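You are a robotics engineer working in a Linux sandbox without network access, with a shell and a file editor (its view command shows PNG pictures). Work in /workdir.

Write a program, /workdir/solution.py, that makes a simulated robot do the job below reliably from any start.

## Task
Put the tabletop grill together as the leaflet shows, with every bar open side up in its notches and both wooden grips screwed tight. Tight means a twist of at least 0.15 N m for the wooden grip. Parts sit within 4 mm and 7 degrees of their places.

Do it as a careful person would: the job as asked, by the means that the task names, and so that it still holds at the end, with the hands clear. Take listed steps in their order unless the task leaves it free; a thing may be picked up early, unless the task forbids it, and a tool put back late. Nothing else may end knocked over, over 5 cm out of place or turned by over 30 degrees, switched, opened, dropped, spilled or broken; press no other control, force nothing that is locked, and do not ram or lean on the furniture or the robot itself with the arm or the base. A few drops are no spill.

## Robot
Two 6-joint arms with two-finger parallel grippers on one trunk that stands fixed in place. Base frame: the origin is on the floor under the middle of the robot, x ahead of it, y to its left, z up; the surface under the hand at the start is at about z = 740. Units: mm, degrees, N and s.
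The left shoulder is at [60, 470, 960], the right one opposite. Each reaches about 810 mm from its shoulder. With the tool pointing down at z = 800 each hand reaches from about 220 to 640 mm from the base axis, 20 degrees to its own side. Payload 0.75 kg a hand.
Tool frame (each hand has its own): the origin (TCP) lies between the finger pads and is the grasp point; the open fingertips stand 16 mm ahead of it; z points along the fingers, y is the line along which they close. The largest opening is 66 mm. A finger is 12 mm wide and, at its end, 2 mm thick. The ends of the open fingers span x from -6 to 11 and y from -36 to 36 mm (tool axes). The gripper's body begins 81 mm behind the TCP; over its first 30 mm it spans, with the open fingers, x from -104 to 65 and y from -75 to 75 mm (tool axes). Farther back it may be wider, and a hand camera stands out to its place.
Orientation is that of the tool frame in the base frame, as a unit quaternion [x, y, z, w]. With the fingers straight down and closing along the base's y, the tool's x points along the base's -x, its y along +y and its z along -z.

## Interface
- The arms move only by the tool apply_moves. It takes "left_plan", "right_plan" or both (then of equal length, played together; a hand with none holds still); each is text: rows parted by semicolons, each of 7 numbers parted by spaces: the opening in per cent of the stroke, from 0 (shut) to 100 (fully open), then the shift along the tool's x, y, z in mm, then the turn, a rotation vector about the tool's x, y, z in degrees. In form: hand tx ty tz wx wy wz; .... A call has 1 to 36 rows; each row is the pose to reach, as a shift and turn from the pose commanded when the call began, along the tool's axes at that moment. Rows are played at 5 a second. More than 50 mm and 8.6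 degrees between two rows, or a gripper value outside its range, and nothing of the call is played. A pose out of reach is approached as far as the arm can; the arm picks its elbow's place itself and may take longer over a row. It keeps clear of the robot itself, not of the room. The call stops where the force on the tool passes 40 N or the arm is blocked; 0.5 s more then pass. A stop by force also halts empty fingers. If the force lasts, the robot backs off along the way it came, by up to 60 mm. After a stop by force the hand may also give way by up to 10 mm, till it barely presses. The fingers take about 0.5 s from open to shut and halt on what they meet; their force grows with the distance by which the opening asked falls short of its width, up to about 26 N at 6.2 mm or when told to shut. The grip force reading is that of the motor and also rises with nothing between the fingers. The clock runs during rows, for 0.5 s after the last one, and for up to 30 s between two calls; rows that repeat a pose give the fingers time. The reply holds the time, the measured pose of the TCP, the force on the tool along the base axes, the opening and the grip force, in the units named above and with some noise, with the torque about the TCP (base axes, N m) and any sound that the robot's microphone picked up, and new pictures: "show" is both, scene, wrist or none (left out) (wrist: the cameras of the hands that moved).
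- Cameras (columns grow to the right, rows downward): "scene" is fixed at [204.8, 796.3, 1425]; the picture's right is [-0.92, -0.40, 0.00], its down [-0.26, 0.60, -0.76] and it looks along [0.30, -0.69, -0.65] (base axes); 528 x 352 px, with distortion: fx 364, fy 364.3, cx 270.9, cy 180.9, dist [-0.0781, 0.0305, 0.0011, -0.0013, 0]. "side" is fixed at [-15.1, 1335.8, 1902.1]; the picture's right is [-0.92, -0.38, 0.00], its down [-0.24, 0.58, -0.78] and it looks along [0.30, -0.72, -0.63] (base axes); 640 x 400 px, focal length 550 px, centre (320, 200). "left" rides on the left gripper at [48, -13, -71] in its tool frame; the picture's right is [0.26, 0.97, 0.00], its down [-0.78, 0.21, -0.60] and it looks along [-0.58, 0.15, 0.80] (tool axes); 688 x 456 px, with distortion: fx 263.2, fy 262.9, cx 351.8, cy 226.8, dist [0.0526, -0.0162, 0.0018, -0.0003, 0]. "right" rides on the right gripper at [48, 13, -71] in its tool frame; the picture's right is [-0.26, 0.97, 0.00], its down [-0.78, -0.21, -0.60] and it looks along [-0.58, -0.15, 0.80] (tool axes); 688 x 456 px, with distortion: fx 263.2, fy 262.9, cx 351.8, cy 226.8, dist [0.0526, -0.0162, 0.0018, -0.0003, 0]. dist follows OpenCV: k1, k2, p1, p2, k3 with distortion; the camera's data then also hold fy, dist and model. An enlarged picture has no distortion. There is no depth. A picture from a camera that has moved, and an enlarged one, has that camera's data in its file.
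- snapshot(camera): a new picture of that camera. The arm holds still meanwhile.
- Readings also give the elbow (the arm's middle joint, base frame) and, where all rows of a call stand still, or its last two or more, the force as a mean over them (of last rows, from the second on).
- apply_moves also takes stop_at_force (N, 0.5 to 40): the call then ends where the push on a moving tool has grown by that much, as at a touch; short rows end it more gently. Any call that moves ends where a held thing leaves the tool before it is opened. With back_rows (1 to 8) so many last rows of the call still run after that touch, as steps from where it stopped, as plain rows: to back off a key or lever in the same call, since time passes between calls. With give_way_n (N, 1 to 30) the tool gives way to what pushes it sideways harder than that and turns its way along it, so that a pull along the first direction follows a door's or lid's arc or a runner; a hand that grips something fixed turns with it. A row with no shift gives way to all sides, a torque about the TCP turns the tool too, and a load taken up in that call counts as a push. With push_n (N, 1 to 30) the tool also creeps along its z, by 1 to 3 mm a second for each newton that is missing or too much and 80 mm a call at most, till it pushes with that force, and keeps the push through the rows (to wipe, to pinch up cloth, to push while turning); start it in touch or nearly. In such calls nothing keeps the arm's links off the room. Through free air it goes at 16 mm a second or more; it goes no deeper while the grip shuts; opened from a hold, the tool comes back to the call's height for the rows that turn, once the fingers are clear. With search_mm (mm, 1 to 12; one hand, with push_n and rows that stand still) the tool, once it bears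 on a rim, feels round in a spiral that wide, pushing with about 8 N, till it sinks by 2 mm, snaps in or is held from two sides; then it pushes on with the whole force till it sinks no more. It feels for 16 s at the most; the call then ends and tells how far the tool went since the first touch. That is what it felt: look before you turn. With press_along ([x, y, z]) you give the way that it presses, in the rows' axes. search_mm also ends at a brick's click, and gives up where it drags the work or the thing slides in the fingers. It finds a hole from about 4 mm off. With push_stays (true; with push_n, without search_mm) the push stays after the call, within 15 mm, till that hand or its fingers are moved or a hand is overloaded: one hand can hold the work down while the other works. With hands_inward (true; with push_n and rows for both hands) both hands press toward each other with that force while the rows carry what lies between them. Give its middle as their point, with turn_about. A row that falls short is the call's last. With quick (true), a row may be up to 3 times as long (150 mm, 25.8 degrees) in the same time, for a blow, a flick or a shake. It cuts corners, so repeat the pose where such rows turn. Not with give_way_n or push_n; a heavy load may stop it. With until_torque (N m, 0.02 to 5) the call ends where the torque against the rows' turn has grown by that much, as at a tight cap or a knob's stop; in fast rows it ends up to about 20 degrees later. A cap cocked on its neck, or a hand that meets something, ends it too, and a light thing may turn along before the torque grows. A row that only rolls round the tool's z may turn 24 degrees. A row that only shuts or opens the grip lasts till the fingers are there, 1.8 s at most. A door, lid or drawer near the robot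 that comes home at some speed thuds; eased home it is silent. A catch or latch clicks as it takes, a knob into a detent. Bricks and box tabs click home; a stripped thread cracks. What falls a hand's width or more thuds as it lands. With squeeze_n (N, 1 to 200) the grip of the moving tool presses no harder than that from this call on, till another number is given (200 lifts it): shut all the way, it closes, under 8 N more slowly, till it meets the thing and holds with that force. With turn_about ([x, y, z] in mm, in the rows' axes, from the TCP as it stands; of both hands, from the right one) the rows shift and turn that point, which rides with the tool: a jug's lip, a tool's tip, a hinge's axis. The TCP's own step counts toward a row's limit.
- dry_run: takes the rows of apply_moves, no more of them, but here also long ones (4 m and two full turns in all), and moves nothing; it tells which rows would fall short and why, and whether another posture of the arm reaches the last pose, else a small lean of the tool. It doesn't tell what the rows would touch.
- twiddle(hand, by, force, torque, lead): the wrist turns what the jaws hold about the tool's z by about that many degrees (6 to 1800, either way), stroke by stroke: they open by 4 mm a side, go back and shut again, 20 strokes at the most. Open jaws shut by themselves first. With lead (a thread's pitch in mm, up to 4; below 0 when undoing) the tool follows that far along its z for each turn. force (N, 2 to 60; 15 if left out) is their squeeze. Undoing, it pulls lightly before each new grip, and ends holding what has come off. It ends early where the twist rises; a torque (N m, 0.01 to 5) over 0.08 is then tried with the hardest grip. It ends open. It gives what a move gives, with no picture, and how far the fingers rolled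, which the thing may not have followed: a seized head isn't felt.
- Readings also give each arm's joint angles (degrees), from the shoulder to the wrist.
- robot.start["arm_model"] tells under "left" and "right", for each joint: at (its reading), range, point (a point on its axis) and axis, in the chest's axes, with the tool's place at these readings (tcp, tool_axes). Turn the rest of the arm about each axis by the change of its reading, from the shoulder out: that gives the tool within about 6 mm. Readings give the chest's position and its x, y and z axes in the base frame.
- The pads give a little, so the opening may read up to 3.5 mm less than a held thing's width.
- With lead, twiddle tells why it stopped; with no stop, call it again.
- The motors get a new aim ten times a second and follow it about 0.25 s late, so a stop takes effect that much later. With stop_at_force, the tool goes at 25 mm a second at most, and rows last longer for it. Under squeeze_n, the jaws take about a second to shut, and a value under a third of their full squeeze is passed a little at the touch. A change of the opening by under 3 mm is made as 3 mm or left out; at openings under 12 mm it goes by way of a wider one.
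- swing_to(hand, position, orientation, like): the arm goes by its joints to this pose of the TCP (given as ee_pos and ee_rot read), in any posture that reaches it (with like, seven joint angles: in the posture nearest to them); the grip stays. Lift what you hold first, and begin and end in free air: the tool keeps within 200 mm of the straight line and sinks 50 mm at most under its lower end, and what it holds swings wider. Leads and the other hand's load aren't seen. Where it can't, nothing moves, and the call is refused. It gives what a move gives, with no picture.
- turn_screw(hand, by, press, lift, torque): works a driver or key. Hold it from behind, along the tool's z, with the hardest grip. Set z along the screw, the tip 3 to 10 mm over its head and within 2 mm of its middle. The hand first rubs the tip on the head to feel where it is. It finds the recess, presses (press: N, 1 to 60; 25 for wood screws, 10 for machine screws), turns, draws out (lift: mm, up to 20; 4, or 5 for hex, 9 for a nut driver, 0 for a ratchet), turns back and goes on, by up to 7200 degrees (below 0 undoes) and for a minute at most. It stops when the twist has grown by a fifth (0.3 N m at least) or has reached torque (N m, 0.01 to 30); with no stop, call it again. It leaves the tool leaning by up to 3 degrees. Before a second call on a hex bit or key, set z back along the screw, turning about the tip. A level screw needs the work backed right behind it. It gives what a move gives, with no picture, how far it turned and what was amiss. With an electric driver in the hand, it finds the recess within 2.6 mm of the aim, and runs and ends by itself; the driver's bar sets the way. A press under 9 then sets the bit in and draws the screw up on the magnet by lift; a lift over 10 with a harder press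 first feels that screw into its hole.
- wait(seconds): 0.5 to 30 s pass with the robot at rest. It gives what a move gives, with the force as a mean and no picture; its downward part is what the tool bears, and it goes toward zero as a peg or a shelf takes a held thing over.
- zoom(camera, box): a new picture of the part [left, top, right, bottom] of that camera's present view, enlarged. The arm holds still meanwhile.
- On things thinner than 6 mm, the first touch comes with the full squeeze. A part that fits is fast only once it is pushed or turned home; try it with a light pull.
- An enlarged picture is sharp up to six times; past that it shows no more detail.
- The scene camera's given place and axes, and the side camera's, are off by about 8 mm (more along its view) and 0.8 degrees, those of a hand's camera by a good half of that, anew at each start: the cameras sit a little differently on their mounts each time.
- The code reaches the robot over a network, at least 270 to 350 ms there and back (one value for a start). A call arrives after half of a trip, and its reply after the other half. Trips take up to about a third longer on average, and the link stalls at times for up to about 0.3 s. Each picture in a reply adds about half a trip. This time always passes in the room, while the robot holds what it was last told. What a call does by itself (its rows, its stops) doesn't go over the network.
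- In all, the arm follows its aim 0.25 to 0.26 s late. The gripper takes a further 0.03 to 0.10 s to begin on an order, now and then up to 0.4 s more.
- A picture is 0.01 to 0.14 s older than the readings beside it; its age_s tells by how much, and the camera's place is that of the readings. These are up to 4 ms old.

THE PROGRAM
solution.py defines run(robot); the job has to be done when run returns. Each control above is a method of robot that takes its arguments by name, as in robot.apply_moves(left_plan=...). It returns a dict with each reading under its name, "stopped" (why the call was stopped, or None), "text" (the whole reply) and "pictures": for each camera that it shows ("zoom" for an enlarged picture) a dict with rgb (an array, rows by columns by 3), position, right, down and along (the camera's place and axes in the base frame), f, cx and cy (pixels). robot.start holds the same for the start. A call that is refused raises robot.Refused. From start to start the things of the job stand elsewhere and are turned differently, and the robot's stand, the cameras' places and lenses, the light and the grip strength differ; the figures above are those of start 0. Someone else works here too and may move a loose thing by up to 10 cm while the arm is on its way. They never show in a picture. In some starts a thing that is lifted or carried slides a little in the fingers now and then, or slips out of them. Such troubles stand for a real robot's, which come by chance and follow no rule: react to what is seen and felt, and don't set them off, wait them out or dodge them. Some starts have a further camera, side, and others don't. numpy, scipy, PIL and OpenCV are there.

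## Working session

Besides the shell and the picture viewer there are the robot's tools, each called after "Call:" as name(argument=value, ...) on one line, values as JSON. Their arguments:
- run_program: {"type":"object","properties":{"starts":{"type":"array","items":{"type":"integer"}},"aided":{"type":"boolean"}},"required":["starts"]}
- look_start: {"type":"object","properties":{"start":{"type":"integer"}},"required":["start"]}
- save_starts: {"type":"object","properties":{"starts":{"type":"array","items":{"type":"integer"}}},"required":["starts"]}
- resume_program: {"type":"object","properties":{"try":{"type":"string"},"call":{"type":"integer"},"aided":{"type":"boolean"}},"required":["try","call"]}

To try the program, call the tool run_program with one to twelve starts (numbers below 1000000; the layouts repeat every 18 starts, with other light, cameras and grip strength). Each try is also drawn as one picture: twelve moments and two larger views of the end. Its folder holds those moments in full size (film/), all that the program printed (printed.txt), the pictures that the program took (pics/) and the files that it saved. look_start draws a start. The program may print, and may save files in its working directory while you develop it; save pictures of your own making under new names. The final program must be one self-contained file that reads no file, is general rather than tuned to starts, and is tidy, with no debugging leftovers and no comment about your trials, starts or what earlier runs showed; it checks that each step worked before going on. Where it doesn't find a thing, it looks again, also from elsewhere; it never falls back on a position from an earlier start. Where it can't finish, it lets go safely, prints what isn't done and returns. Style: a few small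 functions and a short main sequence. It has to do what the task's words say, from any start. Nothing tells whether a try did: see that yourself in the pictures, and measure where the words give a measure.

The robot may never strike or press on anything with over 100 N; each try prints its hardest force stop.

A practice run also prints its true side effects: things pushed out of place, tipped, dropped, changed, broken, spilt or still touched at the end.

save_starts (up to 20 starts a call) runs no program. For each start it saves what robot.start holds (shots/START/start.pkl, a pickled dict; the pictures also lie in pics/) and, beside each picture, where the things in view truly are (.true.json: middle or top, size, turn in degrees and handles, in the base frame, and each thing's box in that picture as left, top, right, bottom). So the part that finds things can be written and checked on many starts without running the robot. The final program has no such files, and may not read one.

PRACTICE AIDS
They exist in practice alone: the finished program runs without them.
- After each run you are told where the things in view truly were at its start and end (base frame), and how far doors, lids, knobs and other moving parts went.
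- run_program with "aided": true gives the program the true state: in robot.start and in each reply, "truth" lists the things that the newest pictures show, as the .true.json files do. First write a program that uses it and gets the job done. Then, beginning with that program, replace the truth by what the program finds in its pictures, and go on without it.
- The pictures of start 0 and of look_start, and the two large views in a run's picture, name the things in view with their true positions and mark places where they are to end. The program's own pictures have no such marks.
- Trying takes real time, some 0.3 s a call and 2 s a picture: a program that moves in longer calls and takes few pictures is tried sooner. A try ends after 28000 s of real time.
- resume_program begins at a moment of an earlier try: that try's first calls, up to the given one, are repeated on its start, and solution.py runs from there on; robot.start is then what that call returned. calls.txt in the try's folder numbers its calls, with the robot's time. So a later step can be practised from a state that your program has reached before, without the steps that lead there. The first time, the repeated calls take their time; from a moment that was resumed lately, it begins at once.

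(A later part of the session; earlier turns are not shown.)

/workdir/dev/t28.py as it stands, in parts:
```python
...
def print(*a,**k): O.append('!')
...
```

Call:
run_program(starts=[216,217,218,219,220,221,222,223,224,225,226,227])

```text
start 216: the program ran to its end; ended at 2368 s after 1175 calls; force stops 0; side effects: none; picture: runs/042_start216/film.png
truly, at the start (base frame, mm): grill firebox middle [519.0, 34.0, 787.0], turned -177.0 degrees; grill bar middle [562.0, 484.0, 761.0], turned -105.0 degrees; grill bar middle [554.0, 455.0, 761.0], turned -105.0 degrees; grill bar middle [546.0, 426.0, 761.0], turned -105.0 degrees; grill bar middle [538.0, 397.0, 761.0], turned -105.0 degrees; grill bar middle [530.0, 368.0, 761.0], turned -105.0 degrees; grill bar middle [522.0, 339.0, 761.0], turned -105.0 degrees; grill bar middle [514.0, 310.0, 761.0], turned -105.0 degrees; notched bearer middle [517.0, -157.0, 766.0], turned -6.0 degrees; notched bearer middle [513.0, -195.0, 766.0], turned -6.0 degrees; grease gutter middle [509.0, -237.0, 756.0], turned -6.0 degrees; coal pan middle [441.0, -309.0, 767.0], turned -6.0 degrees; grease cup middle [569.0, -317.0, 765.0], turned -96.0 degrees; wooden grip middle [628.0, -298.0, 773.0], turned -96.0 degrees; wooden grip middle [623.0, -348.0, 773.0], turned -96.0 degrees; grill parts board middle [507.0, -251.0, 750.0], turned -96.0 degrees
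truly, at the end (base frame, mm): grill firebox middle [438.0, 84.0, 787.0], turned -107.0 degrees; grill bar middle [482.0, 165.0, 845.0], turned -107.0 degrees; grill bar middle [473.0, 136.0, 845.0], turned -107.0 degrees; grill bar middle [465.0, 108.0, 845.0], turned -107.0 degrees; grill bar middle [454.0, 79.0, 845.0], turned -107.0 degrees; grill bar middle [447.0, 50.0, 845.0], turned -107.0 degrees; grill bar middle [429.0, -7.0, 845.0], turned -107.0 degrees; grill bar middle [438.0, 22.0, 845.0], turned -107.0 degrees; notched bearer middle [502.0, 64.0, 830.0], turned 73.0 degrees; notched bearer middle [407.0, 94.0, 830.0], turned 73.0 degrees; grease gutter middle [363.0, 67.0, 795.0], turned -107.0 degrees; coal pan middle [455.0, 79.0, 808.0], turned -107.0 degrees; grease cup middle [362.0, 108.0, 776.0], turned -57.0 degrees; wooden grip middle [488.0, 244.0, 784.0], turned -169.0 degrees; wooden grip middle [387.0, -77.0, 784.0], turned -166.0 degrees; grill bar board middle [537.0, 396.0, 751.0], turned -105.0 degrees
A step failed: the fingers have met something over the grease gutter
A step failed: the grease gutter has moved
A step failed: the fingers cannot get at the grease gutter
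A step failed: no grease gutter could be taken to its place
A step failed: the grease gutter has moved
A step failed: the grease gutter has moved
A step failed: the grease gutter has moved
A step failed: the grease gutter has moved
A step failed: stopped in row 14 (right hand): the held thing left the tool; the commanded pose is now the measured one
A step failed: the fingers cannot get at the grease gutter
A step failed: the fingers cannot get at the grease gutter
A step failed: the fingers cannot get at the grease gutter
A step failed: the fingers cannot get at the grease gutter
A step failed: the fingers cannot get at the grease gutter
A step failed: the fingers cannot get at the grease gutter
A step failed: the fingers cannot get at the grease gutter
Not done: grease gutter

start 217: the program ran to its end; ended at 1824 s after 837 calls; force stops 0; side effects: none; picture: runs/042_start217/film.png
truly, at the start (base frame, mm): grill firebox middle [405.0, -66.0, 787.0], turned -93.0 degrees; grill bar middle [391.0, 364.0, 761.0], turned -99.0 degrees; grill bar middle [386.0, 335.0, 761.0], turned -99.0 degrees; grill bar middle [381.0, 305.0, 761.0], turned -99.0 degrees; grill bar middle [376.0, 275.0, 761.0], turned -99.0 degrees; grill bar middle [371.0, 246.0, 761.0], turned -99.0 degrees; grill bar middle [367.0, 216.0, 761.0], turned -99.0 degrees; grill bar middle [362.0, 187.0, 761.0], turned -99.0 degrees; notched bearer middle [400.0, -301.0, 766.0], turned 0.0 degrees; notched bearer middle [400.0, -339.0, 766.0], turned 0.0 degrees; grease gutter middle [442.0, -376.0, 756.0], turned -177.0 degrees; coal pan middle [281.0, -472.0, 767.0], turned -1.0 degrees; grease cup middle [475.0, -441.0, 765.0], turned 38.0 degrees; wooden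 grip middle [525.0, -430.0, 773.0], turned -90.0 degrees; wooden grip middle [525.0, -480.0, 773.0], turned -90.0 degrees; grill parts board middle [400.0, -395.0, 750.0], turned -90.0 degrees
truly, at the end (base frame, mm): grill firebox middle [405.0, -66.0, 787.0], turned -93.0 degrees; grill bar middle [418.0, -156.0, 845.0], turned -93.0 degrees; grill bar middle [420.0, -127.0, 845.0], turned 87.0 degrees; grill bar middle [426.0, -37.0, 845.0], turned 87.0 degrees; grill bar middle [429.0, 23.0, 845.0], turned 87.0 degrees; grill bar middle [427.0, -7.0, 845.0], turned 87.0 degrees; grill bar middle [425.0, -67.0, 845.0], turned 87.0 degrees; grill bar middle [421.0, -97.0, 845.0], turned -93.0 degrees; notched bearer middle [373.0, -64.0, 830.0], turned 87.0 degrees; notched bearer middle [473.0, -69.0, 830.0], turned -93.0 degrees; grease gutter middle [335.0, -62.0, 826.0], turned 87.0 degrees; coal pan middle [423.0, -67.0, 808.0], turned 87.0 degrees; grease cup middle [327.0, -61.0, 776.0], turned -135.0 degrees; wooden grip middle [414.0, 102.0, 784.0], turned -45.0 degrees; wooden grip middle [396.0, -234.0, 784.0], turned -4.0 degrees; grill parts board middle [400.0, -395.0, 750.0], turned -90.0 degrees
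A step failed: the grease cup has moved
A step failed: stopped in row 7 (right hand): the held thing left the tool; the commanded pose is now the measured one
The grill is put together.

start 218: the program ran to its end; ended at 1834 s after 879 calls; force stops 0; side effects: none; picture: runs/042_start218/film.png
truly, at the start (base frame, mm): grill firebox middle [491.0, 33.0, 787.0], turned -93.0 degrees; grill bar middle [441.0, 457.0, 761.0], turned -90.0 degrees; grill bar middle [441.0, 427.0, 761.0], turned -90.0 degrees; grill bar middle [441.0, 397.0, 761.0], turned -90.0 degrees; grill bar middle [441.0, 367.0, 761.0], turned -90.0 degrees; grill bar middle [441.0, 337.0, 761.0], turned -90.0 degrees; grill bar middle [441.0, 307.0, 761.0], turned -90.0 degrees; grill bar middle [442.0, 277.0, 761.0], turned -90.0 degrees; notched bearer middle [450.0, -201.0, 766.0], turned 0.0 degrees; notched bearer middle [450.0, -239.0, 766.0], turned 0.0 degrees; grease gutter middle [450.0, -281.0, 756.0], turned 0.0 degrees; coal pan middle [362.0, -403.0, 767.0], turned -161.0 degrees; grease cup middle [518.0, -355.0, 765.0], turned -90.0 degrees; wooden grip middle [575.0, -330.0, 773.0], turned -90.0 degrees; wooden grip middle [577.0, -396.0, 762.0], turned -155.0 degrees; grill bar board middle [441.0, 367.0, 751.0], turned -90.0 degrees
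truly, at the end (base frame, mm): grill firebox middle [429.0, 31.0, 787.0], turned -92.0 degrees; grill bar middle [445.0, -60.0, 846.0], turned 89.0 degrees; grill bar middle [445.0, -30.0, 846.0], turned 89.0 degrees; grill bar middle [450.0, 120.0, 846.0], turned -91.0 degrees; grill bar middle [449.0, 90.0, 846.0], turned -91.0 degrees; grill bar middle [448.0, 60.0, 846.0], turned -91.0 degrees; grill bar middle [447.0, 30.0, 846.0], turned -91.0 degrees; grill bar middle [446.0, 0.0, 846.0], turned -91.0 degrees; notched bearer middle [396.0, 31.0, 830.0], turned 88.0 degrees; notched bearer middle [497.0, 29.0, 831.0], turned -92.0 degrees; grease gutter middle [359.0, 34.0, 826.0], turned -92.0 degrees; coal pan middle [446.0, 31.0, 808.0], turned 88.0 degrees; grease cup middle [350.0, 34.0, 776.0], turned -113.0 degrees; wooden grip middle [434.0, 199.0, 784.0], turned -62.0 degrees; wooden grip middle [424.0, -137.0, 784.0], turned -12.0 degrees; grill bar board middle [441.0, 368.0, 751.0], turned -90.0 degrees
A step failed: stopped in row 9 (left hand): the held thing left the tool; the commanded pose is now the measured one
A step failed: the bar is not open side up
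The grill is put together.

start 219: the program ran to its end; ended at 2083 s after 975 calls; force stops 0; side effects: none; picture: runs/042_start219/film.png
truly, at the start (base frame, mm): grill firebox middle [616.0, 85.0, 787.0], turned -90.0 degrees; grill bar middle [500.0, 545.0, 755.0], turned 69.0 degrees; grill bar middle [523.0, 483.0, 761.0], turned -97.0 degrees; grill bar middle [520.0, 453.0, 761.0], turned -97.0 degrees; grill bar middle [516.0, 423.0, 761.0], turned -97.0 degrees; grill bar middle [513.0, 394.0, 761.0], turned -97.0 degrees; grill bar middle [510.0, 364.0, 761.0], turned -97.0 degrees; grill bar middle [506.0, 334.0, 761.0], turned -97.0 degrees; notched bearer middle [542.0, -154.0, 766.0], turned -2.0 degrees; notched bearer middle [540.0, -192.0, 766.0], turned -2.0 degrees; grease gutter middle [539.0, -234.0, 756.0], turned -2.0 degrees; coal pan middle [463.0, -353.0, 767.0], turned 139.0 degrees; grease cup middle [604.0, -310.0, 765.0], turned -92.0 degrees; wooden grip middle [724.0, -276.0, 754.0], turned 169.0 degrees; wooden grip middle [660.0, -337.0, 773.0], turned -92.0 degrees; grill bar board middle [517.0, 423.0, 751.0], turned -97.0 degrees
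truly, at the end (base frame, mm): grill firebox middle [448.0, 83.0, 787.0], turned -93.0 degrees; grill bar middle [463.0, -8.0, 845.0], turned -93.0 degrees; grill bar middle [468.0, 112.0, 845.0], turned -93.0 degrees; grill bar middle [464.0, 52.0, 845.0], turned -93.0 degrees; grill bar middle [464.0, 82.0, 845.0], turned -93.0 degrees; grill bar middle [463.0, 22.0, 845.0], turned -93.0 degrees; grill bar middle [471.0, 172.0, 845.0], turned -93.0 degrees; grill bar middle [471.0, 142.0, 845.0], turned -93.0 degrees; notched bearer middle [516.0, 79.0, 830.0], turned 87.0 degrees; notched bearer middle [416.0, 85.0, 830.0], turned 87.0 degrees; grease gutter middle [378.0, 88.0, 826.0], turned 86.0 degrees; coal pan middle [466.0, 84.0, 808.0], turned -94.0 degrees; grease cup middle [370.0, 89.0, 776.0], turned -144.0 degrees; wooden grip middle [439.0, -84.0, 784.0], turned 126.0 degrees; wooden grip middle [458.0, 251.0, 784.0], turned 165.0 degrees; grill bar board middle [514.0, 427.0, 751.0], turned -96.0 degrees
A step failed: the grease gutter has moved
A step failed: stopped in row 5 (left hand): the held thing left the tool; the commanded pose is now the measured one
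The grill is put together.

start 220: the program ran to its end; ended at 1769 s after 877 calls; force stops 0; side effects: none; picture: runs/042_start220/film.png
truly, at the start (base frame, mm): grill firebox middle [412.0, 11.0, 787.0], turned -24.0 degrees; grill bar middle [446.0, 430.0, 761.0], turned -119.0 degrees; grill bar middle [432.0, 404.0, 761.0], turned -119.0 degrees; grill bar middle [417.0, 377.0, 761.0], turned -119.0 degrees; grill bar middle [403.0, 351.0, 761.0], turned -119.0 degrees; grill bar middle [388.0, 325.0, 761.0], turned -119.0 degrees; grill bar middle [374.0, 298.0, 761.0], turned -119.0 degrees; grill bar middle [360.0, 272.0, 761.0], turned -119.0 degrees; notched bearer middle [400.0, -201.0, 766.0], turned 0.0 degrees; notched bearer middle [400.0, -239.0, 766.0], turned 0.0 degrees; grease gutter middle [400.0, -281.0, 756.0], turned 0.0 degrees; coal pan middle [346.0, -403.0, 767.0], turned 98.0 degrees; grease cup middle [439.0, -341.0, 765.0], turned 19.0 degrees; wooden grip middle [544.0, -323.0, 762.0], turned -116.0 degrees; wooden grip middle [525.0, -380.0, 773.0], turned -90.0 degrees; grill bar board middle [403.0, 351.0, 751.0], turned -119.0 degrees
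truly, at the end (base frame, mm): grill firebox middle [382.0, 31.0, 787.0], turned -54.0 degrees; grill bar middle [343.0, 113.0, 846.0], turned -54.0 degrees; grill bar middle [361.0, 88.0, 846.0], turned -54.0 degrees; grill bar middle [414.0, 16.0, 846.0], turned 126.0 degrees; grill bar middle [397.0, 41.0, 846.0], turned -54.0 degrees; grill bar middle [378.0, 64.0, 846.0], turned -54.0 degrees; grill bar middle [450.0, -32.0, 846.0], turned -54.0 degrees; grill bar middle [432.0, -8.0, 846.0], turned -54.0 degrees; notched bearer middle [356.0, 11.0, 831.0], turned -54.0 degrees; notched bearer middle [437.0, 70.0, 830.0], turned -54.0 degrees; grease gutter middle [326.0, -11.0, 826.0], turned -54.0 degrees; coal pan middle [397.0, 41.0, 808.0], turned -54.0 degrees; grease cup middle [320.0, -15.0, 776.0], turned 43.0 degrees; wooden grip middle [481.0, -105.0, 784.0], turned -135.0 degrees; wooden grip middle [283.0, 167.0, 784.0], turned -24.0 degrees; grill bar board middle [402.0, 349.0, 751.0], turned -119.0 degrees
The grill is put together.

start 221: the program ran to its end; ended at 1537 s after 725 calls; force stops 0; side effects: none; picture: runs/042_start221/film.png
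truly, at the start (base frame, mm): grill firebox middle [405.0, 139.0, 787.0], turned -91.0 degrees; grill bar middle [465.0, 566.0, 761.0], turned -96.0 degrees; grill bar middle [462.0, 536.0, 761.0], turned -96.0 degrees; grill bar middle [459.0, 506.0, 761.0], turned -96.0 degrees; grill bar middle [455.0, 477.0, 761.0], turned -96.0 degrees; grill bar middle [452.0, 447.0, 761.0], turned -96.0 degrees; grill bar middle [449.0, 417.0, 761.0], turned -96.0 degrees; grill bar middle [446.0, 387.0, 761.0], turned -96.0 degrees; notched bearer middle [407.0, -106.0, 766.0], turned -1.0 degrees; notched bearer middle [406.0, -144.0, 766.0], turned -1.0 degrees; grease gutter middle [406.0, -186.0, 756.0], turned -1.0 degrees; coal pan middle [300.0, -304.0, 767.0], turned 36.0 degrees; grease cup middle [461.0, -295.0, 765.0], turned 4.0 degrees; wooden grip middle [530.0, -236.0, 773.0], turned -91.0 degrees; wooden grip middle [530.0, -286.0, 773.0], turned -91.0 degrees; grill parts board middle [406.0, -200.0, 750.0], turned -91.0 degrees
truly, at the end (base frame, mm): grill firebox middle [314.0, 140.0, 787.0], turned -90.0 degrees; grill bar middle [330.0, 170.0, 845.0], turned -90.0 degrees; grill bar middle [330.0, 200.0, 845.0], turned -90.0 degrees; grill bar middle [330.0, 230.0, 845.0], turned -90.0 degrees; grill bar middle [330.0, 140.0, 845.0], turned -90.0 degrees; grill bar middle [332.0, 50.0, 845.0], turned -90.0 degrees; grill bar middle [330.0, 110.0, 845.0], turned -90.0 degrees; grill bar middle [331.0, 80.0, 845.0], turned -90.0 degrees; notched bearer middle [381.0, 140.0, 830.0], turned 90.0 degrees; notched bearer middle [281.0, 139.0, 830.0], turned 90.0 degrees; grease gutter middle [244.0, 141.0, 826.0], turned -90.0 degrees; coal pan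 middle [330.0, 141.0, 808.0], turned -90.0 degrees; grease cup middle [236.0, 139.0, 776.0], turned -67.0 degrees; wooden grip middle [313.0, 308.0, 784.0], turned -14.0 degrees; wooden grip middle [315.0, -28.0, 784.0], turned -7.0 degrees; grill bar board middle [455.0, 473.0, 751.0], turned -96.0 degrees
The grill is put together.

start 222: the program ran to its end; ended at 2490 s after 1168 calls; force stops 0; side effects: none; picture: runs/042_start222/film.png
truly, at the start (base frame, mm): grill firebox middle [428.0, -60.0, 787.0], turned 6.0 degrees; grill bar middle [328.0, 393.0, 761.0], turned -93.0 degrees; grill bar middle [326.0, 363.0, 761.0], turned -93.0 degrees; grill bar middle [325.0, 333.0, 761.0], turned -93.0 degrees; grill bar middle [323.0, 303.0, 761.0], turned -93.0 degrees; grill bar middle [322.0, 273.0, 761.0], turned -93.0 degrees; grill bar middle [320.0, 243.0, 761.0], turned -93.0 degrees; grill bar middle [318.0, 213.0, 761.0], turned -93.0 degrees; notched bearer middle [410.0, -258.0, 766.0], turned -2.0 degrees; notched bearer middle [409.0, -296.0, 766.0], turned -2.0 degrees; grease gutter middle [408.0, -338.0, 756.0], turned -2.0 degrees; coal pan middle [345.0, -414.0, 767.0], turned -2.0 degrees; grease cup middle [473.0, -414.0, 765.0], turned -92.0 degrees; wooden grip middle [531.0, -391.0, 773.0], turned -92.0 degrees; wooden grip middle [529.0, -441.0, 773.0], turned -92.0 degrees; grill parts board middle [407.0, -352.0, 750.0], turned -92.0 degrees
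truly, at the end (base frame, mm): grill firebox middle [396.0, -19.0, 787.0], turned -47.0 degrees; grill bar middle [515.0, -103.0, 765.0], turned 135.0 degrees; grill bar middle [368.0, 38.0, 845.0], turned -47.0 degrees; grill bar middle [346.0, 59.0, 845.0], turned 133.0 degrees; grill bar middle [408.0, -6.0, 845.0], turned 133.0 degrees; grill bar middle [389.0, 17.0, 845.0], turned 133.0 degrees; grill bar middle [450.0, -49.0, 845.0], turned 133.0 degrees; grill bar middle [429.0, -28.0, 845.0], turned 133.0 degrees; notched bearer middle [445.0, 28.0, 830.0], turned 133.0 degrees; notched bearer middle [372.0, -40.0, 830.0], turned 133.0 degrees; grease gutter middle [343.0, -67.0, 826.0], turned -47.0 degrees; coal pan middle [410.0, -6.0, 808.0], turned -47.0 degrees; grease cup middle [339.0, -72.0, 776.0], turned -52.0 degrees; wooden grip middle [282.0, 104.0, 784.0], turned -152.0 degrees; wooden grip middle [511.0, -142.0, 784.0], turned -122.0 degrees; grill parts board middle [407.0, -353.0, 750.0], turned -92.0 degrees
A step failed: the fingers shut to 0.0 mm on the bar
A step failed: the bar has moved
A step failed: the bar is not open side up
A step failed: the fingers cannot get at the bar
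A step failed: the fingers cannot get at the bar
A step failed: the fingers cannot get at the bar
A step failed: the fingers cannot get at the bar
A step failed: the fingers cannot get at the bar
A step failed: the fingers cannot get at the bar
A step failed: the fingers cannot get at the bar
A step failed: the fingers cannot get at the bar
A step failed: the fingers cannot get at the bar
A step failed: the fingers cannot get at the bar
A step failed: the fingers cannot get at the bar
A step failed: the fingers cannot get at the bar
A step failed: the fingers cannot get at the bar
A step failed: the fingers cannot get at the bar
A step failed: the fingers cannot get at the bar
A step failed: the fingers cannot get at the bar
A step failed: the fingers cannot get at the bar
A step failed: the fingers cannot get at the bar
A step failed: the fingers cannot get at the bar
A step failed: the fingers cannot get at the bar
A step failed: the fingers cannot get at the bar
A step failed: the fingers cannot get at the bar
A step failed: the fingers cannot get at the bar
Not done: bar

start 223: the program ran to its end; ended at 3556 s after 1531 calls; force stops 0; side effects: br grip0 on the floor; picture: runs/042_start223/film.png
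truly, at the start (base frame, mm): grill firebox middle [424.0, 80.0, 787.0], turned 175.0 degrees; grill bar middle [338.0, 504.0, 761.0], turned -81.0 degrees; grill bar middle [342.0, 474.0, 761.0], turned -81.0 degrees; grill bar middle [347.0, 444.0, 761.0], turned -81.0 degrees; grill bar middle [351.0, 415.0, 761.0], turned -81.0 degrees; grill bar middle [356.0, 385.0, 761.0], turned -81.0 degrees; grill bar middle [360.0, 355.0, 761.0], turned -81.0 degrees; grill bar middle [364.0, 326.0, 761.0], turned -81.0 degrees; notched bearer middle [400.0, -151.0, 766.0], turned 0.0 degrees; notched bearer middle [400.0, -189.0, 766.0], turned 0.0 degrees; grease gutter middle [400.0, -231.0, 756.0], turned 0.0 degrees; coal pan middle [315.0, -328.0, 767.0], turned -6.0 degrees; grease cup middle [468.0, -305.0, 765.0], turned -90.0 degrees; wooden grip middle [525.0, -280.0, 773.0], turned -90.0 degrees; wooden grip middle [513.0, -353.0, 762.0], turned -159.0 degrees; grill parts board middle [400.0, -245.0, 750.0], turned -90.0 degrees
truly, at the end (base frame, mm): grill firebox middle [402.0, 105.0, 787.0], turned -147.0 degrees; grill bar middle [337.0, 41.0, 845.0], turned -146.0 degrees; grill bar middle [363.0, 57.0, 845.0], turned -146.0 degrees; grill bar middle [388.0, 74.0, 845.0], turned -146.0 degrees; grill bar middle [461.0, 125.0, 845.0], turned -146.0 degrees; grill bar middle [437.0, 107.0, 845.0], turned -146.0 degrees; grill bar middle [412.0, 90.0, 845.0], turned -146.0 degrees; grill bar middle [488.0, 139.0, 845.0], turned -146.0 degrees; notched bearer middle [440.0, 49.0, 830.0], turned 33.0 degrees; notched bearer middle [384.0, 133.0, 830.0], turned -146.0 degrees; grease gutter middle [364.0, 164.0, 826.0], turned -147.0 degrees; coal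 pan middle [410.0, 90.0, 808.0], turned -147.0 degrees; grease cup middle [359.0, 170.0, 776.0], turned -5.0 degrees; wooden grip middle [117.0, -328.0, 14.0], turned 127.0 degrees; wooden grip middle [542.0, 198.0, 784.0], turned -132.0 degrees; grill bar board middle [351.0, 413.0, 751.0], turned -81.0 degrees
A step failed: stopped in row 9 (right hand): the held thing left the tool; the commanded pose is now the measured one
A step failed: the grease gutter has moved
A step failed: stopped in row 5 (right hand): the held thing left the tool; the commanded pose is now the measured one
A step failed: no wooden grip could be taken to its place
A step failed: no wooden grip could be taken to its place
A step failed: no wooden grip could be taken to its place
A step failed: no wooden grip could be taken to its place
A step failed: no wooden grip could be taken to its place
A step failed: no wooden grip could be taken to its place
A step failed: no wooden grip could be taken to its place
Not done: wooden grip

start 224: the program ran to its end; ended at 1633 s after 773 calls; force stops 0; side effects: none; picture: runs/042_start224/film.png
truly, at the start (base frame, mm): grill firebox middle [515.0, 81.0, 787.0], turned -92.0 degrees; grill bar middle [438.0, 518.0, 761.0], turned -98.0 degrees; grill bar middle [434.0, 488.0, 761.0], turned -98.0 degrees; grill bar middle [430.0, 458.0, 761.0], turned -98.0 degrees; grill bar middle [426.0, 428.0, 761.0], turned -98.0 degrees; grill bar middle [422.0, 399.0, 761.0], turned -98.0 degrees; grill bar middle [418.0, 369.0, 761.0], turned -98.0 degrees; grill bar middle [414.0, 339.0, 761.0], turned -98.0 degrees; notched bearer middle [450.0, -151.0, 766.0], turned 0.0 degrees; notched bearer middle [450.0,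 -189.0, 766.0], turned 0.0 degrees; grease gutter middle [450.0, -231.0, 756.0], turned 0.0 degrees; coal pan middle [378.0, -321.0, 767.0], turned -165.0 degrees; grease cup middle [518.0, -305.0, 765.0], turned -90.0 degrees; wooden grip middle [575.0, -280.0, 773.0], turned -90.0 degrees; wooden grip middle [566.0, -354.0, 762.0], turned -161.0 degrees; grill parts board middle [450.0, -245.0, 750.0], turned -90.0 degrees
truly, at the end (base frame, mm): grill firebox middle [425.0, 78.0, 787.0], turned -92.0 degrees; grill bar middle [442.0, 17.0, 845.0], turned -92.0 degrees; grill bar middle [444.0, 77.0, 845.0], turned -92.0 degrees; grill bar middle [443.0, 47.0, 845.0], turned -92.0 degrees; grill bar middle [445.0, 107.0, 845.0], turned 88.0 degrees; grill bar middle [446.0, 167.0, 845.0], turned -92.0 degrees; grill bar middle [445.0, 137.0, 845.0], turned -92.0 degrees; grill bar middle [442.0, -13.0, 845.0], turned -92.0 degrees; notched bearer middle [493.0, 75.0, 830.0], turned 88.0 degrees; notched bearer middle [393.0, 78.0, 830.0], turned 88.0 degrees; grease gutter middle [355.0, 81.0, 826.0], turned -92.0 degrees; coal pan middle [443.0, 78.0, 808.0], turned 88.0 degrees; grease cup middle [347.0, 79.0, 776.0], turned -150.0 degrees; wooden grip middle [430.0, 246.0, 784.0], turned -57.0 degrees; wooden grip middle [421.0, -90.0, 784.0], turned -15.0 degrees; grill bar board middle [426.0, 428.0, 751.0], turned -98.0 degrees
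A step failed: stopped in row 12 (left hand): the held thing left the tool; the commanded pose is now the measured one
The grill is put together.

start 225: the program ran to its end; ended at 1615 s after 714 calls; force stops 0; side effects: none; picture: runs/042_start225/film.png
truly, at the start (base frame, mm): grill firebox middle [415.0, -10.0, 787.0], turned -90.0 degrees; grill bar middle [499.0, 453.0, 746.0], turned -78.0 degrees; grill bar middle [455.0, 375.0, 761.0], turned -87.0 degrees; grill bar middle [456.0, 345.0, 761.0], turned -87.0 degrees; grill bar middle [458.0, 315.0, 761.0], turned -87.0 degrees; grill bar middle [460.0, 285.0, 761.0], turned -87.0 degrees; grill bar middle [462.0, 255.0, 761.0], turned -87.0 degrees; grill bar middle [464.0, 225.0, 761.0], turned -87.0 degrees; notched bearer middle [395.0, -257.0, 766.0], turned -2.0 degrees; notched bearer middle [394.0, -295.0, 766.0], turned -2.0 degrees; grease gutter middle [392.0, -337.0, 756.0], turned -2.0 degrees; coal pan middle [330.0, -413.0, 767.0], turned -2.0 degrees; grease cup middle [458.0, -413.0, 765.0], turned -92.0 degrees; wooden grip middle [516.0, -390.0, 773.0], turned -92.0 degrees; wooden grip middle [514.0, -440.0, 773.0], turned -92.0 degrees; grill parts board middle [392.0, -351.0, 750.0], turned -92.0 degrees
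truly, at the end (base frame, mm): grill firebox middle [415.0, -10.0, 787.0], turned -90.0 degrees; grill bar middle [434.0, 80.0, 846.0], turned 90.0 degrees; grill bar middle [434.0, 20.0, 846.0], turned 90.0 degrees; grill bar middle [433.0, 50.0, 846.0], turned -90.0 degrees; grill bar middle [433.0, -10.0, 846.0], turned -90.0 degrees; grill bar middle [434.0, -40.0, 846.0], turned -90.0 degrees; grill bar middle [432.0, -100.0, 846.0], turned -90.0 degrees; grill bar middle [433.0, -70.0, 846.0], turned -90.0 degrees; notched bearer middle [483.0, -10.0, 830.0], turned 90.0 degrees; notched bearer middle [382.0, -10.0, 830.0], turned 90.0 degrees; grease gutter middle [344.0, -11.0, 826.0], turned -90.0 degrees; coal pan middle [433.0, -11.0, 808.0], turned -90.0 degrees; grease cup middle [336.0, -10.0, 776.0], turned 67.0 degrees; wooden grip middle [416.0, 158.0, 784.0], turned -45.0 degrees; wooden grip middle [415.0, -178.0, 784.0], turned 1.0 degrees; grill parts board middle [392.0, -352.0, 750.0], turned -92.0 degrees
The grill is put together.

start 226: the program ran to its end; ended at 1740 s after 848 calls; force stops 1, the hardest at 40 N; side effects: none; picture: runs/042_start226/film.png
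truly, at the start (base frame, mm): grill firebox middle [557.0, 84.0, 787.0], turned -91.0 degrees; grill bar middle [606.0, 511.0, 761.0], turned -96.0 degrees; grill bar middle [603.0, 481.0, 761.0], turned -96.0 degrees; grill bar middle [600.0, 451.0, 761.0], turned -96.0 degrees; grill bar middle [596.0, 421.0, 761.0], turned -96.0 degrees; grill bar middle [593.0, 392.0, 761.0], turned -96.0 degrees; grill bar middle [590.0, 362.0, 761.0], turned -96.0 degrees; grill bar middle [586.0, 332.0, 761.0], turned -96.0 degrees; notched bearer middle [543.0, -160.0, 766.0], turned 3.0 degrees; notched bearer middle [546.0, -198.0, 766.0], turned 3.0 degrees; grease gutter middle [548.0, -240.0, 756.0], turned 3.0 degrees; coal pan middle [493.0, -321.0, 767.0], turned 3.0 degrees; grease cup middle [620.0, -310.0, 765.0], turned -87.0 degrees; wooden grip middle [676.0, -281.0, 773.0], turned -87.0 degrees; wooden grip middle [674.0, -348.0, 762.0], turned 135.0 degrees; grill bar board middle [596.0, 421.0, 751.0], turned -96.0 degrees
truly, at the end (base frame, mm): grill firebox middle [429.0, 60.0, 787.0], turned -92.0 degrees; grill bar middle [449.0, 149.0, 846.0], turned -91.0 degrees; grill bar middle [449.0, 119.0, 846.0], turned -91.0 degrees; grill bar middle [448.0, 89.0, 846.0], turned -91.0 degrees; grill bar middle [447.0, 59.0, 846.0], turned -91.0 degrees; grill bar middle [446.0, -1.0, 846.0], turned -91.0 degrees; grill bar middle [446.0, 29.0, 846.0], turned -91.0 degrees; grill bar middle [444.0, -31.0, 846.0], turned -91.0 degrees; notched bearer middle [497.0, 58.0, 830.0], turned 88.0 degrees; notched bearer middle [397.0, 60.0, 830.0], turned 88.0 degrees; grease gutter middle [359.0, 63.0, 826.0], turned 88.0 degrees; coal pan middle [446.0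, 61.0, 808.0], turned -91.0 degrees; grease cup middle [350.0, 63.0, 776.0], turned -116.0 degrees; wooden grip middle [434.0, 228.0, 784.0], turned -5.0 degrees; wooden grip middle [424.0, -108.0, 784.0], turned -27.0 degrees
A step failed: stopped in row 1 (left hand): the force on the tool passed its limit at 40 N (the readings are from after the stop); the commanded pose is now the measured one
A step failed: no wooden grip could be taken to its place
A step failed: no wooden grip could be taken to its place
The grill is put together.

start 227: the program ran to its end; ended at 1529 s after 718 calls; force stops 0; side effects: none; picture: runs/042_start227/film.png
truly, at the start (base frame, mm): grill firebox middle [397.0, 30.0, 787.0], turned -90.0 degrees; grill bar middle [323.0, 467.0, 761.0], turned -79.0 degrees; grill bar middle [329.0, 437.0, 761.0], turned -79.0 degrees; grill bar middle [334.0, 408.0, 761.0], turned -79.0 degrees; grill bar middle [340.0, 379.0, 761.0], turned -79.0 degrees; grill bar middle [346.0, 349.0, 761.0], turned -79.0 degrees; grill bar middle [352.0, 320.0, 761.0], turned -79.0 degrees; grill bar middle [358.0, 290.0, 761.0], turned -79.0 degrees; notched bearer middle [408.0, -204.0, 766.0], turned -2.0 degrees; notched bearer middle [407.0, -242.0, 766.0], turned -2.0 degrees; grease gutter middle [405.0, -284.0, 756.0], turned -2.0 degrees; coal pan middle [342.0, -360.0, 767.0], turned -2.0 degrees; grease cup middle [471.0, -361.0, 765.0], turned -92.0 degrees; wooden grip middle [528.0, -338.0, 773.0], turned -92.0 degrees; wooden grip middle [527.0, -388.0, 773.0], turned -92.0 degrees; grill bar board middle [340.0, 379.0, 751.0], turned -79.0 degrees
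truly, at the end (base frame, mm): grill firebox middle [396.0, 30.0, 787.0], turned -90.0 degrees; grill bar middle [415.0, 121.0, 845.0], turned -90.0 degrees; grill bar middle [416.0, 91.0, 845.0], turned -90.0 degrees; grill bar middle [415.0, 61.0, 845.0], turned 90.0 degrees; grill bar middle [415.0, 31.0, 845.0], turned -90.0 degrees; grill bar middle [414.0, -29.0, 845.0], turned 90.0 degrees; grill bar middle [414.0, 1.0, 845.0], turned 90.0 degrees; grill bar middle [413.0, -59.0, 845.0], turned -90.0 degrees; notched bearer middle [464.0, 30.0, 830.0], turned 90.0 degrees; notched bearer middle [364.0, 31.0, 830.0], turned 90.0 degrees; grease gutter middle [326.0, 31.0, 826.0], turned -90.0 degrees; coal pan middle [415.0, 30.0, 808.0], turned -90.0 degrees; grease cup middle [317.0, 32.0, 776.0], turned 65.0 degrees; wooden grip middle [396.0, -138.0, 784.0], turned -15.0 degrees; wooden grip middle [397.0, 198.0, 784.0], turned -39.0 degrees; grill bar board middle [340.0, 379.0, 751.0], turned -78.0 degrees
A step failed: stopped in row 11 (left hand): the held thing left the tool; the commanded pose is now the measured one
A step failed: stopped in row 7 (left hand): the held thing left the tool; the commanded pose is now the measured one
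The grill is put together.
```

```bash
cd /workdir; ls runs/042_start216 runs/042_start216/film; ls runs/042_start216/pics | wc -l; cat runs/042_start216/printed.txt | head -5; head -3 runs/042_start216/calls.txt
```

```text
runs/042_start216:
calls.txt
film
film.png
pics
printed.txt
solution.py

runs/042_start216/film:
00_0s.png
01_36s.png
02_162s.png
03_249s.png
04_350s.png
05_573s.png
06_791s.png
07_1245s.png
08_1454s.png
09_1701s.png
10_2107s.png
11_2368s.png
402
A step failed: the fingers have met something over the grease gutter
A step failed: the grease gutter has moved
A step failed: the fingers cannot get at the grease gutter
A step failed: no grease gutter could be taken to its place
A step failed: the grease gutter has moved
1 1.7 s swing_to
2 3.7 s swing_to
3 7.2 s apply_moves
```

View /workdir/runs/042_start216/film.png

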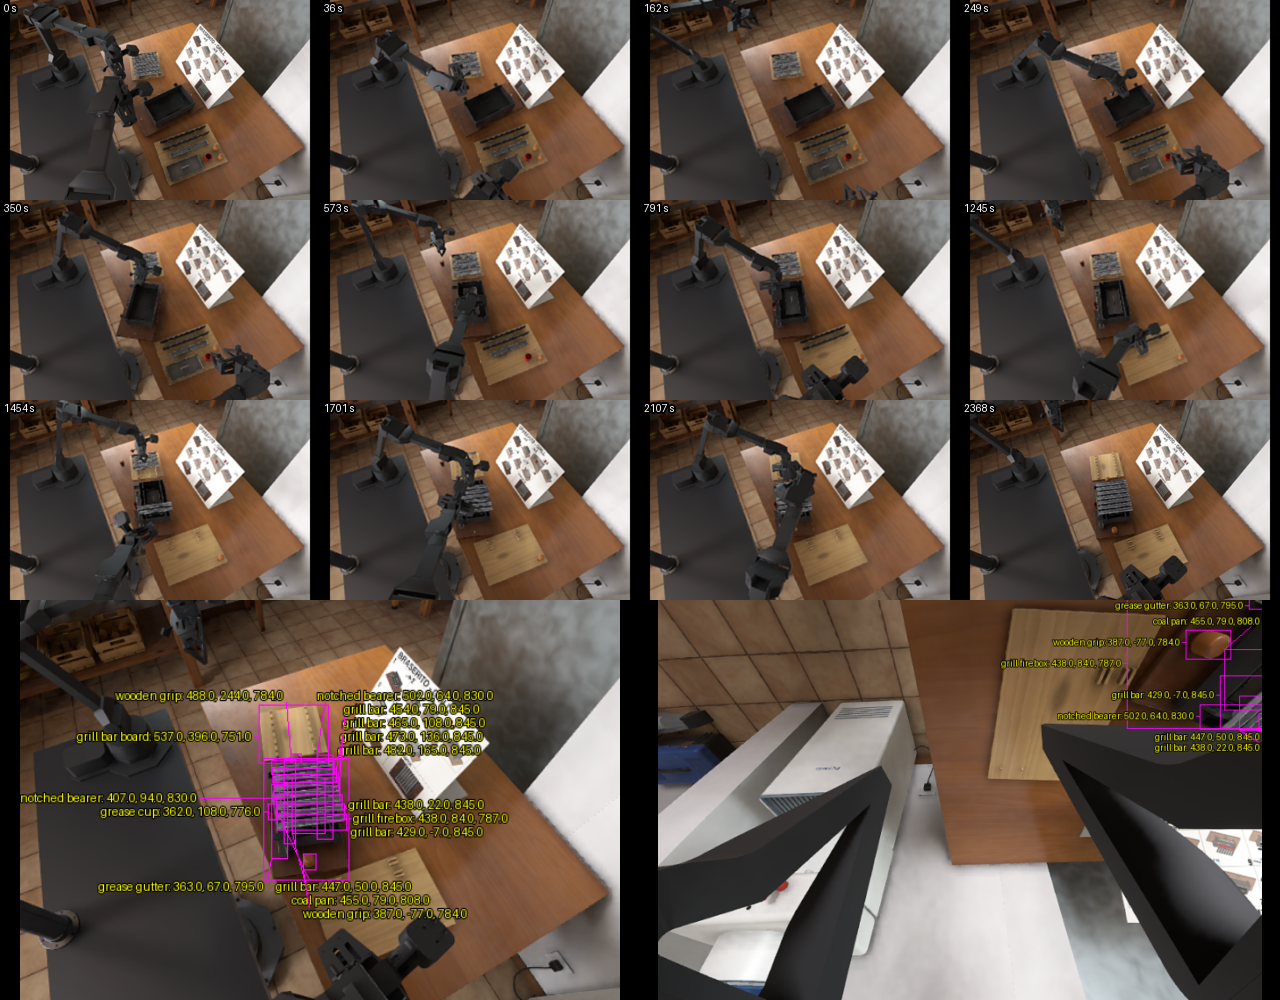

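Call:
save_starts(starts=[216,222,223])

```text
shots/216: start.pkl, pics/000_scene.true.json, pics/000_right.true.json, pics/000_left.true.json, pics/000_side.true.json
shots/222: start.pkl, pics/000_scene.true.json, pics/000_right.true.json, pics/000_left.true.json, pics/000_side.true.json
shots/223: start.pkl, pics/000_scene.true.json, pics/000_right.true.json, pics/000_left.true.json, pics/000_side.true.json
```

```bash
cd /workdir; ls runs/042_start216/pics | grep png | tr '\n' ' ' | cut -c1-600; echo; python3 - <<'EOF'
import glob
for s in (216,):
    L=[l.split() for l in open(f'/workdir/runs/042_start{s}/calls.txt')]
    P=[l for l in L if l[-1] in('snapshot','zoom')]
    F=sorted([f for f in glob.glob(f'/workdir/runs/042_start{s}/pics/*.png') if not f.split('/')[-1].startswith('000')],key=lambda f:int(f.split('/')[-1].split('_')[0]))
    print(len(P),len(F))
    print(' '.join(f"{f.split('/')[-1][:-4]}@{l[0]}/{float(l[1]):.0f}s" for f,l in zip(F,P) if 560<float(l[1])<1250))
EOF
```

```text
000_left.png 000_right.png 000_scene.png 000_side.png 006_left.png 010_left.png 014_left.png 018_left.png 022_right.png 026_right.png 030_right.png 034_right.png 038_zoom.png 042_zoom.png 046_zoom.png 050_zoom.png 054_zoom.png 058_zoom.png 063_zoom.png 068_zoom.png 072_zoom.png 076_zoom.png 079_zoom.png 084_left.png 1001_zoom.png 1004_zoom.png 1007_zoom.png 1010_right.png 1020_right.png 1025_zoom.png 1033_right.png 1035_zoom.png 1038_right.png 103_left.png 1049_right.png 1052_zoom.png 106_left.png 1106_right.png 1108_zoom.png 1111_left.png 1121_left.png 1125_zoom.png 1129_zoom.png 1133_zoom.pn

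197 197
277_right@243/573s 280_zoom@246/579s 293_right@259/594s 295_zoom@261/596s 298_zoom@264/602s 302_zoom@267/607s 305_right@270/614s 316_right@281/634s 320_zoom@284/638s 335_right@299/656s 337_zoom@301/658s 340_zoom@304/662s 343_zoom@307/670s 348_right@311/682s 365_right@327/718s 367_zoom@329/720s 381_right@343/744s 384_zoom@346/751s 404_right@365/773s 406_zoom@367/775s 410_left@371/788s 419_left@379/802s 423_zoom@383/811s 428_zoom@388/826s 431_zoom@391/831s 445_left@404/847s 447_zoom@406/849s 451_left@410/860s 453_zoom@412/863s 460_left@418/897s 476_zoom@434/923s 479_zoom@437/931s 482_zoom@440/938s 488_left@445/964s 490_zoom@447/966s 497_left@454/990s 499_zoom@456/992s 504_zoom@460/1005s 507_zoom@463/1015s 510_zoom@466/1021s 515_left@471/1042s 517_zoom@473/1044s 521_zoom@477/1057s 525_zoom@480/1063s 529_left@484/1084s 531_zoom@486/1086s 534_zoom@489/1095s 537_zoom@492/1101s 543_zoom@497/1121s 546_zoom@500/1128s 549_zoom@503/1135s 552_zoom@506/1142s 555_zoom@509/1147s 558_zoom@512/1151s 561_zoom@515/1155s 564_right@518/1163s 580_right@533/1197s 583_zoom@536/1202s 604_right@557/1226s 606_zoom@559/1227s 609_right@562/1235s
```

```bash
cd /workdir/runs/042_start216/pics; python3 /workdir/dev/mont.py 4 0.72 348_right.png 365_right.png 367_zoom.png 381_right.png 384_zoom.png 404_right.png 406_zoom.png 410_left.png 419_left.png 423_zoom.png 428_zoom.png 431_zoom.png; cat /workdir/dev/mont.py; sed -n '311,392p' ../calls.txt | awk '{printf "%s:%s:%s ", $1,$2,$4}'
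```

```text
import sys
from PIL import Image
a=sys.argv[1:]; cols=int(a[0]); sc=float(a[1]); rot=False
if a[2]=='r': rot=True; a=a[1:]
ims=[Image.open(f).convert('RGB') for f in a[2:]]
W=int(max(i.size[0] for i in ims)*sc); H=int(max(i.size[1] for i in ims)*sc)
m=Image.new('RGB',(W*cols,H*((len(ims)+cols-1)//cols)))
for k,i in enumerate(ims):
    if rot: i=i.rotate(180)
    m.paste(i.resize((int(i.size[0]*sc),int(i.size[1]*sc)),Image.LANCZOS),((k%cols)*W,(k//cols)*H))
m.save('/workdir/pics/m.png')
311:681.8:snapshot 312:684.4:apply_moves 313:685.5:apply_moves 314:686.4:apply_moves 315:687.5:apply_moves 316:688.5:apply_moves 317:689.5:apply_moves 318:693.6:apply_moves 319:694.8:apply_moves 320:697.0:apply_moves 321:698.6:apply_moves 322:703.9:apply_moves 323:706.9:apply_moves 324:713.2:apply_moves 325:716.2:apply_moves 326:717.5:wait 327:717.8:snapshot 328:719.5:wait 329:719.8:zoom 330:722.5:apply_moves 331:723.5:apply_moves 332:724.5:apply_moves 333:725.5:apply_moves 334:726.5:apply_moves 335:727.5:apply_moves 336:728.5:apply_moves 337:729.6:apply_moves 338:730.6:apply_moves 339:731.8:apply_moves 340:737.2:apply_moves 341:742.2:apply_moves 342:743.5:wait 343:743.9:snapshot 344:749.3:apply_moves 345:750.6:wait 346:750.9:zoom 347:752.9:apply_moves 348:753.9:apply_moves 349:755.1:apply_moves 350:756.1:apply_moves 351:757.2:apply_moves 352:758.3:apply_moves 353:759.3:apply_moves 354:760.3:apply_moves 355:761.3:apply_moves 356:762.3:apply_moves 357:763.3:apply_moves 358:764.3:apply_moves 359:765.3:apply_moves 360:766.3:apply_moves 361:767.5:apply_moves 362:769.7:apply_moves 363:771.5:apply_moves 364:772.9:wait 365:773.1:snapshot 366:774.6:wait 367:774.9:zoom 368:782.1:apply_moves 369:786.5:apply_moves 370:787.8:wait 371:788.1:snapshot 372:790.8:apply_moves 373:791.9:apply_moves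 374:792.9:apply_moves 375:793.9:apply_moves 376:795.1:apply_moves 377:799.8:apply_moves 378:801.2:wait 379:801.5:snapshot 380:807.8:apply_moves 381:809.4:apply_moves 382:810.6:wait 383:810.9:zoom 384:817.5:apply_moves 385:822.7:apply_moves 386:824.5:apply_moves 387:825.8:wait 388:826.1:zoom 389:829.4:apply_moves 390:830.6:wait 391:830.9:zoom 392:832.8:apply_moves 
```

View /workdir/pics/m.png

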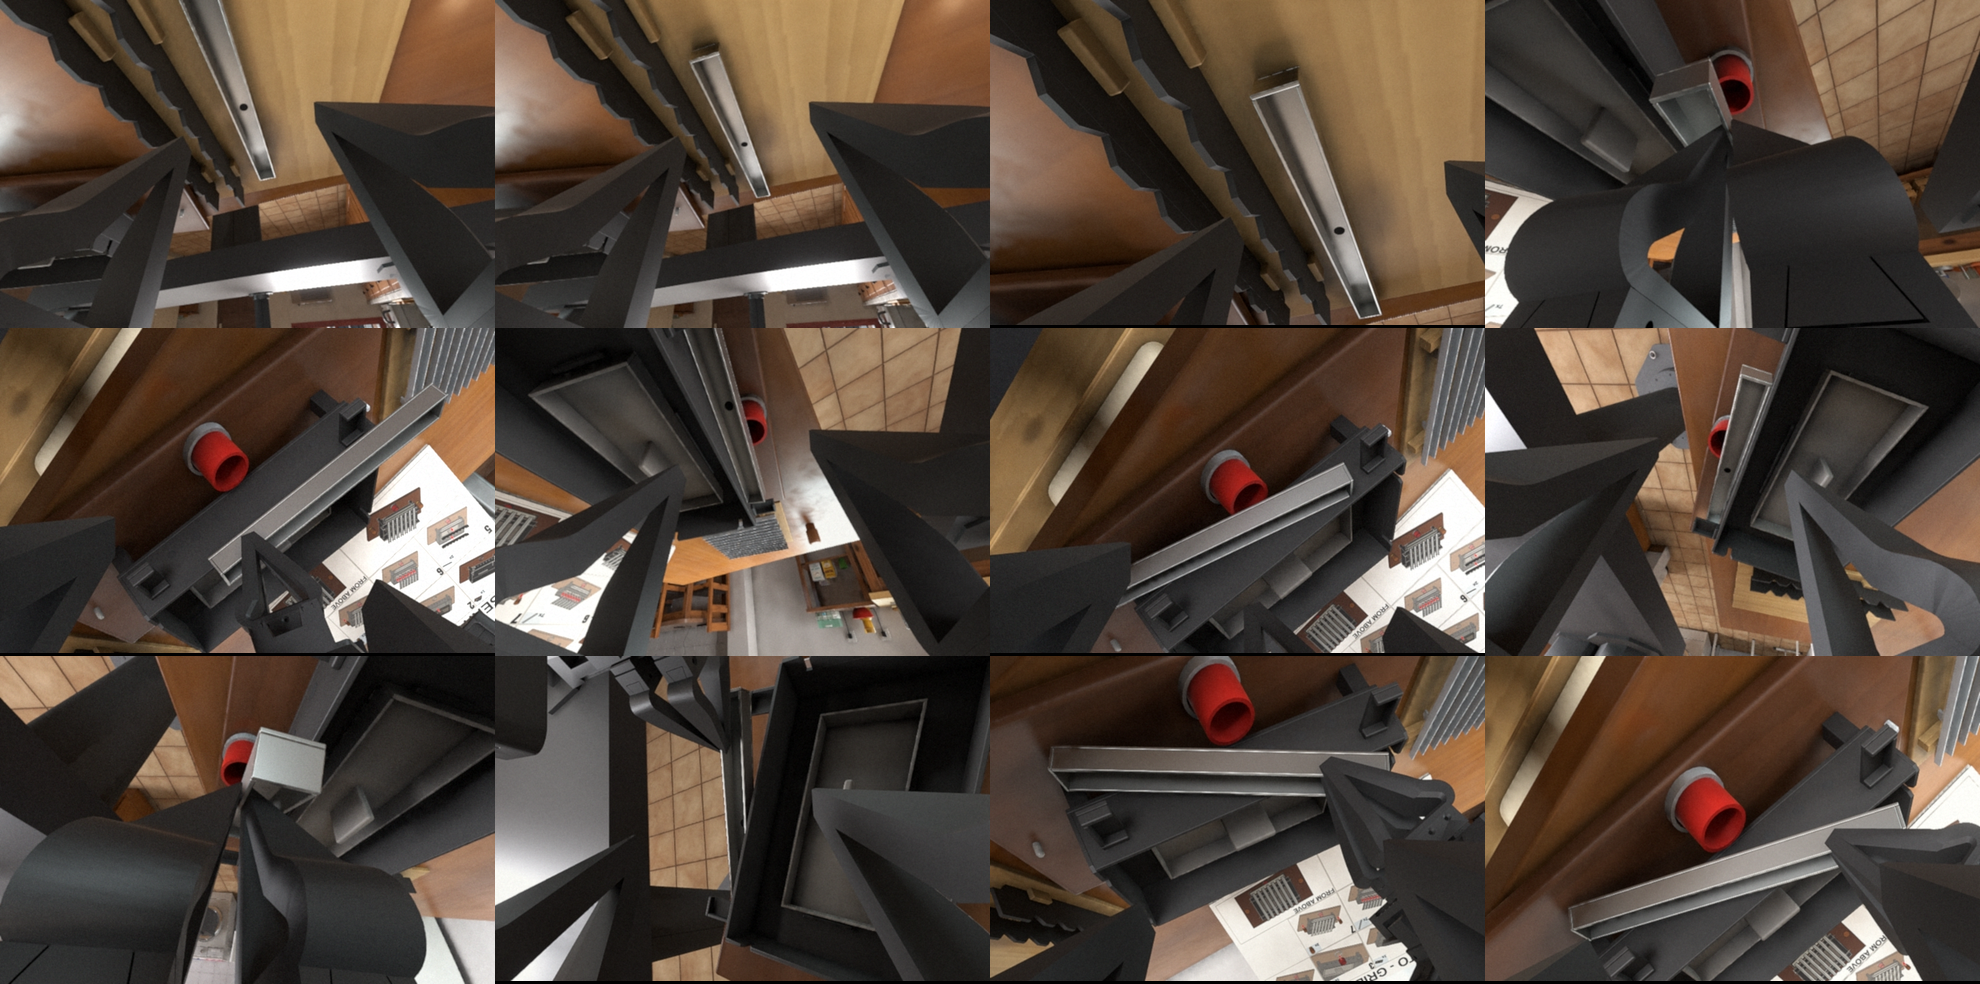

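```bash
cd /workdir; cat > dev/lp.py <<'EOF'
import glob,sys
run,a,b=sys.argv[1],float(sys.argv[2]),float(sys.argv[3])
L=[l.split() for l in open(f'/workdir/runs/{run}/calls.txt')]
P=[l for l in L if l[-1] in('snapshot','zoom')]
F=sorted([f for f in glob.glob(f'/workdir/runs/{run}/pics/*.png') if not f.split('/')[-1].startswith('000')],key=lambda f:int(f.split('/')[-1].split('_')[0]))
print(' '.join(f"{f.split('/')[-1][:-4]}@{l[0]}/{float(l[1]):.0f}s" for f,l in zip(F,P) if a<float(l[1])<b))
EOF
python3 dev/lp.py 042_start222 900 2000; ls runs/042_start222/film
```

```text
454_left@412/909s 457_zoom@415/914s 472_left@430/933s 474_zoom@432/935s 480_right@437/963s 492_right@449/982s 496_zoom@453/991s 511_right@467/1009s 513_zoom@469/1011s 517_left@473/1031s 527_left@483/1052s 531_zoom@486/1060s 545_left@500/1078s 547_zoom@502/1080s 551_right@506/1100s 568_zoom@522/1127s 571_right@525/1143s 573_zoom@527/1145s 577_zoom@531/1159s 580_zoom@534/1165s 584_zoom@537/1184s 587_zoom@540/1194s 590_zoom@543/1202s 595_left@548/1230s 605_left@557/1248s 608_zoom@560/1256s 623_left@575/1275s 625_zoom@577/1277s 630_right@582/1299s 644_right@595/1318s 647_zoom@598/1325s 650_zoom@601/1329s 653_zoom@604/1336s 665_right@616/1352s 667_zoom@618/1354s 670_zoom@621/1359s 673_left@624/1373s 683_left@633/1391s 686_zoom@636/1398s 701_left@651/1416s 703_zoom@653/1418s 708_right@658/1438s 721_right@671/1457s 725_zoom@674/1464s 741_right@690/1484s 743_zoom@692/1486s 746_zoom@695/1492s 749_left@698/1504s 759_left@708/1523s 762_zoom@711/1530s 778_left@726/1549s 780_zoom@728/1551s 785_right@733/1571s 798_right@746/1589s 801_zoom@749/1596s 805_right@753/1607s 808_zoom@756/1612s 824_zoom@771/1640s 827_zoom@774/1647s 830_zoom@777/1654s 833_right@780/1676s 844_right@791/1696s 847_zoom@794/1703s 861_right@807/1720s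 863_zoom@809/1722s 866_zoom@812/1728s 869_left@815/1737s 878_left@824/1754s 881_zoom@827/1761s 895_left@841/1778s 897_zoom@843/1780s 900_left@846/1789s 910_left@855/1807s 913_zoom@858/1812s 925_left@870/1827s 927_zoom@872/1829s 934_zoom@879/1867s 937_zoom@882/1874s 940_zoom@885/1879s 943_zoom@888/1884s 946_zoom@891/1889s 949_zoom@894/1895s 954_left@898/1916s 965_left@909/1936s 968_zoom@912/1943s
00_0s.png
01_36s.png
02_168s.png
03_275s.png
04_425s.png
05_585s.png
06_904s.png
07_1246s.png
08_1541s.png
09_1801s.png
10_2235s.png
11_2490s.png
```

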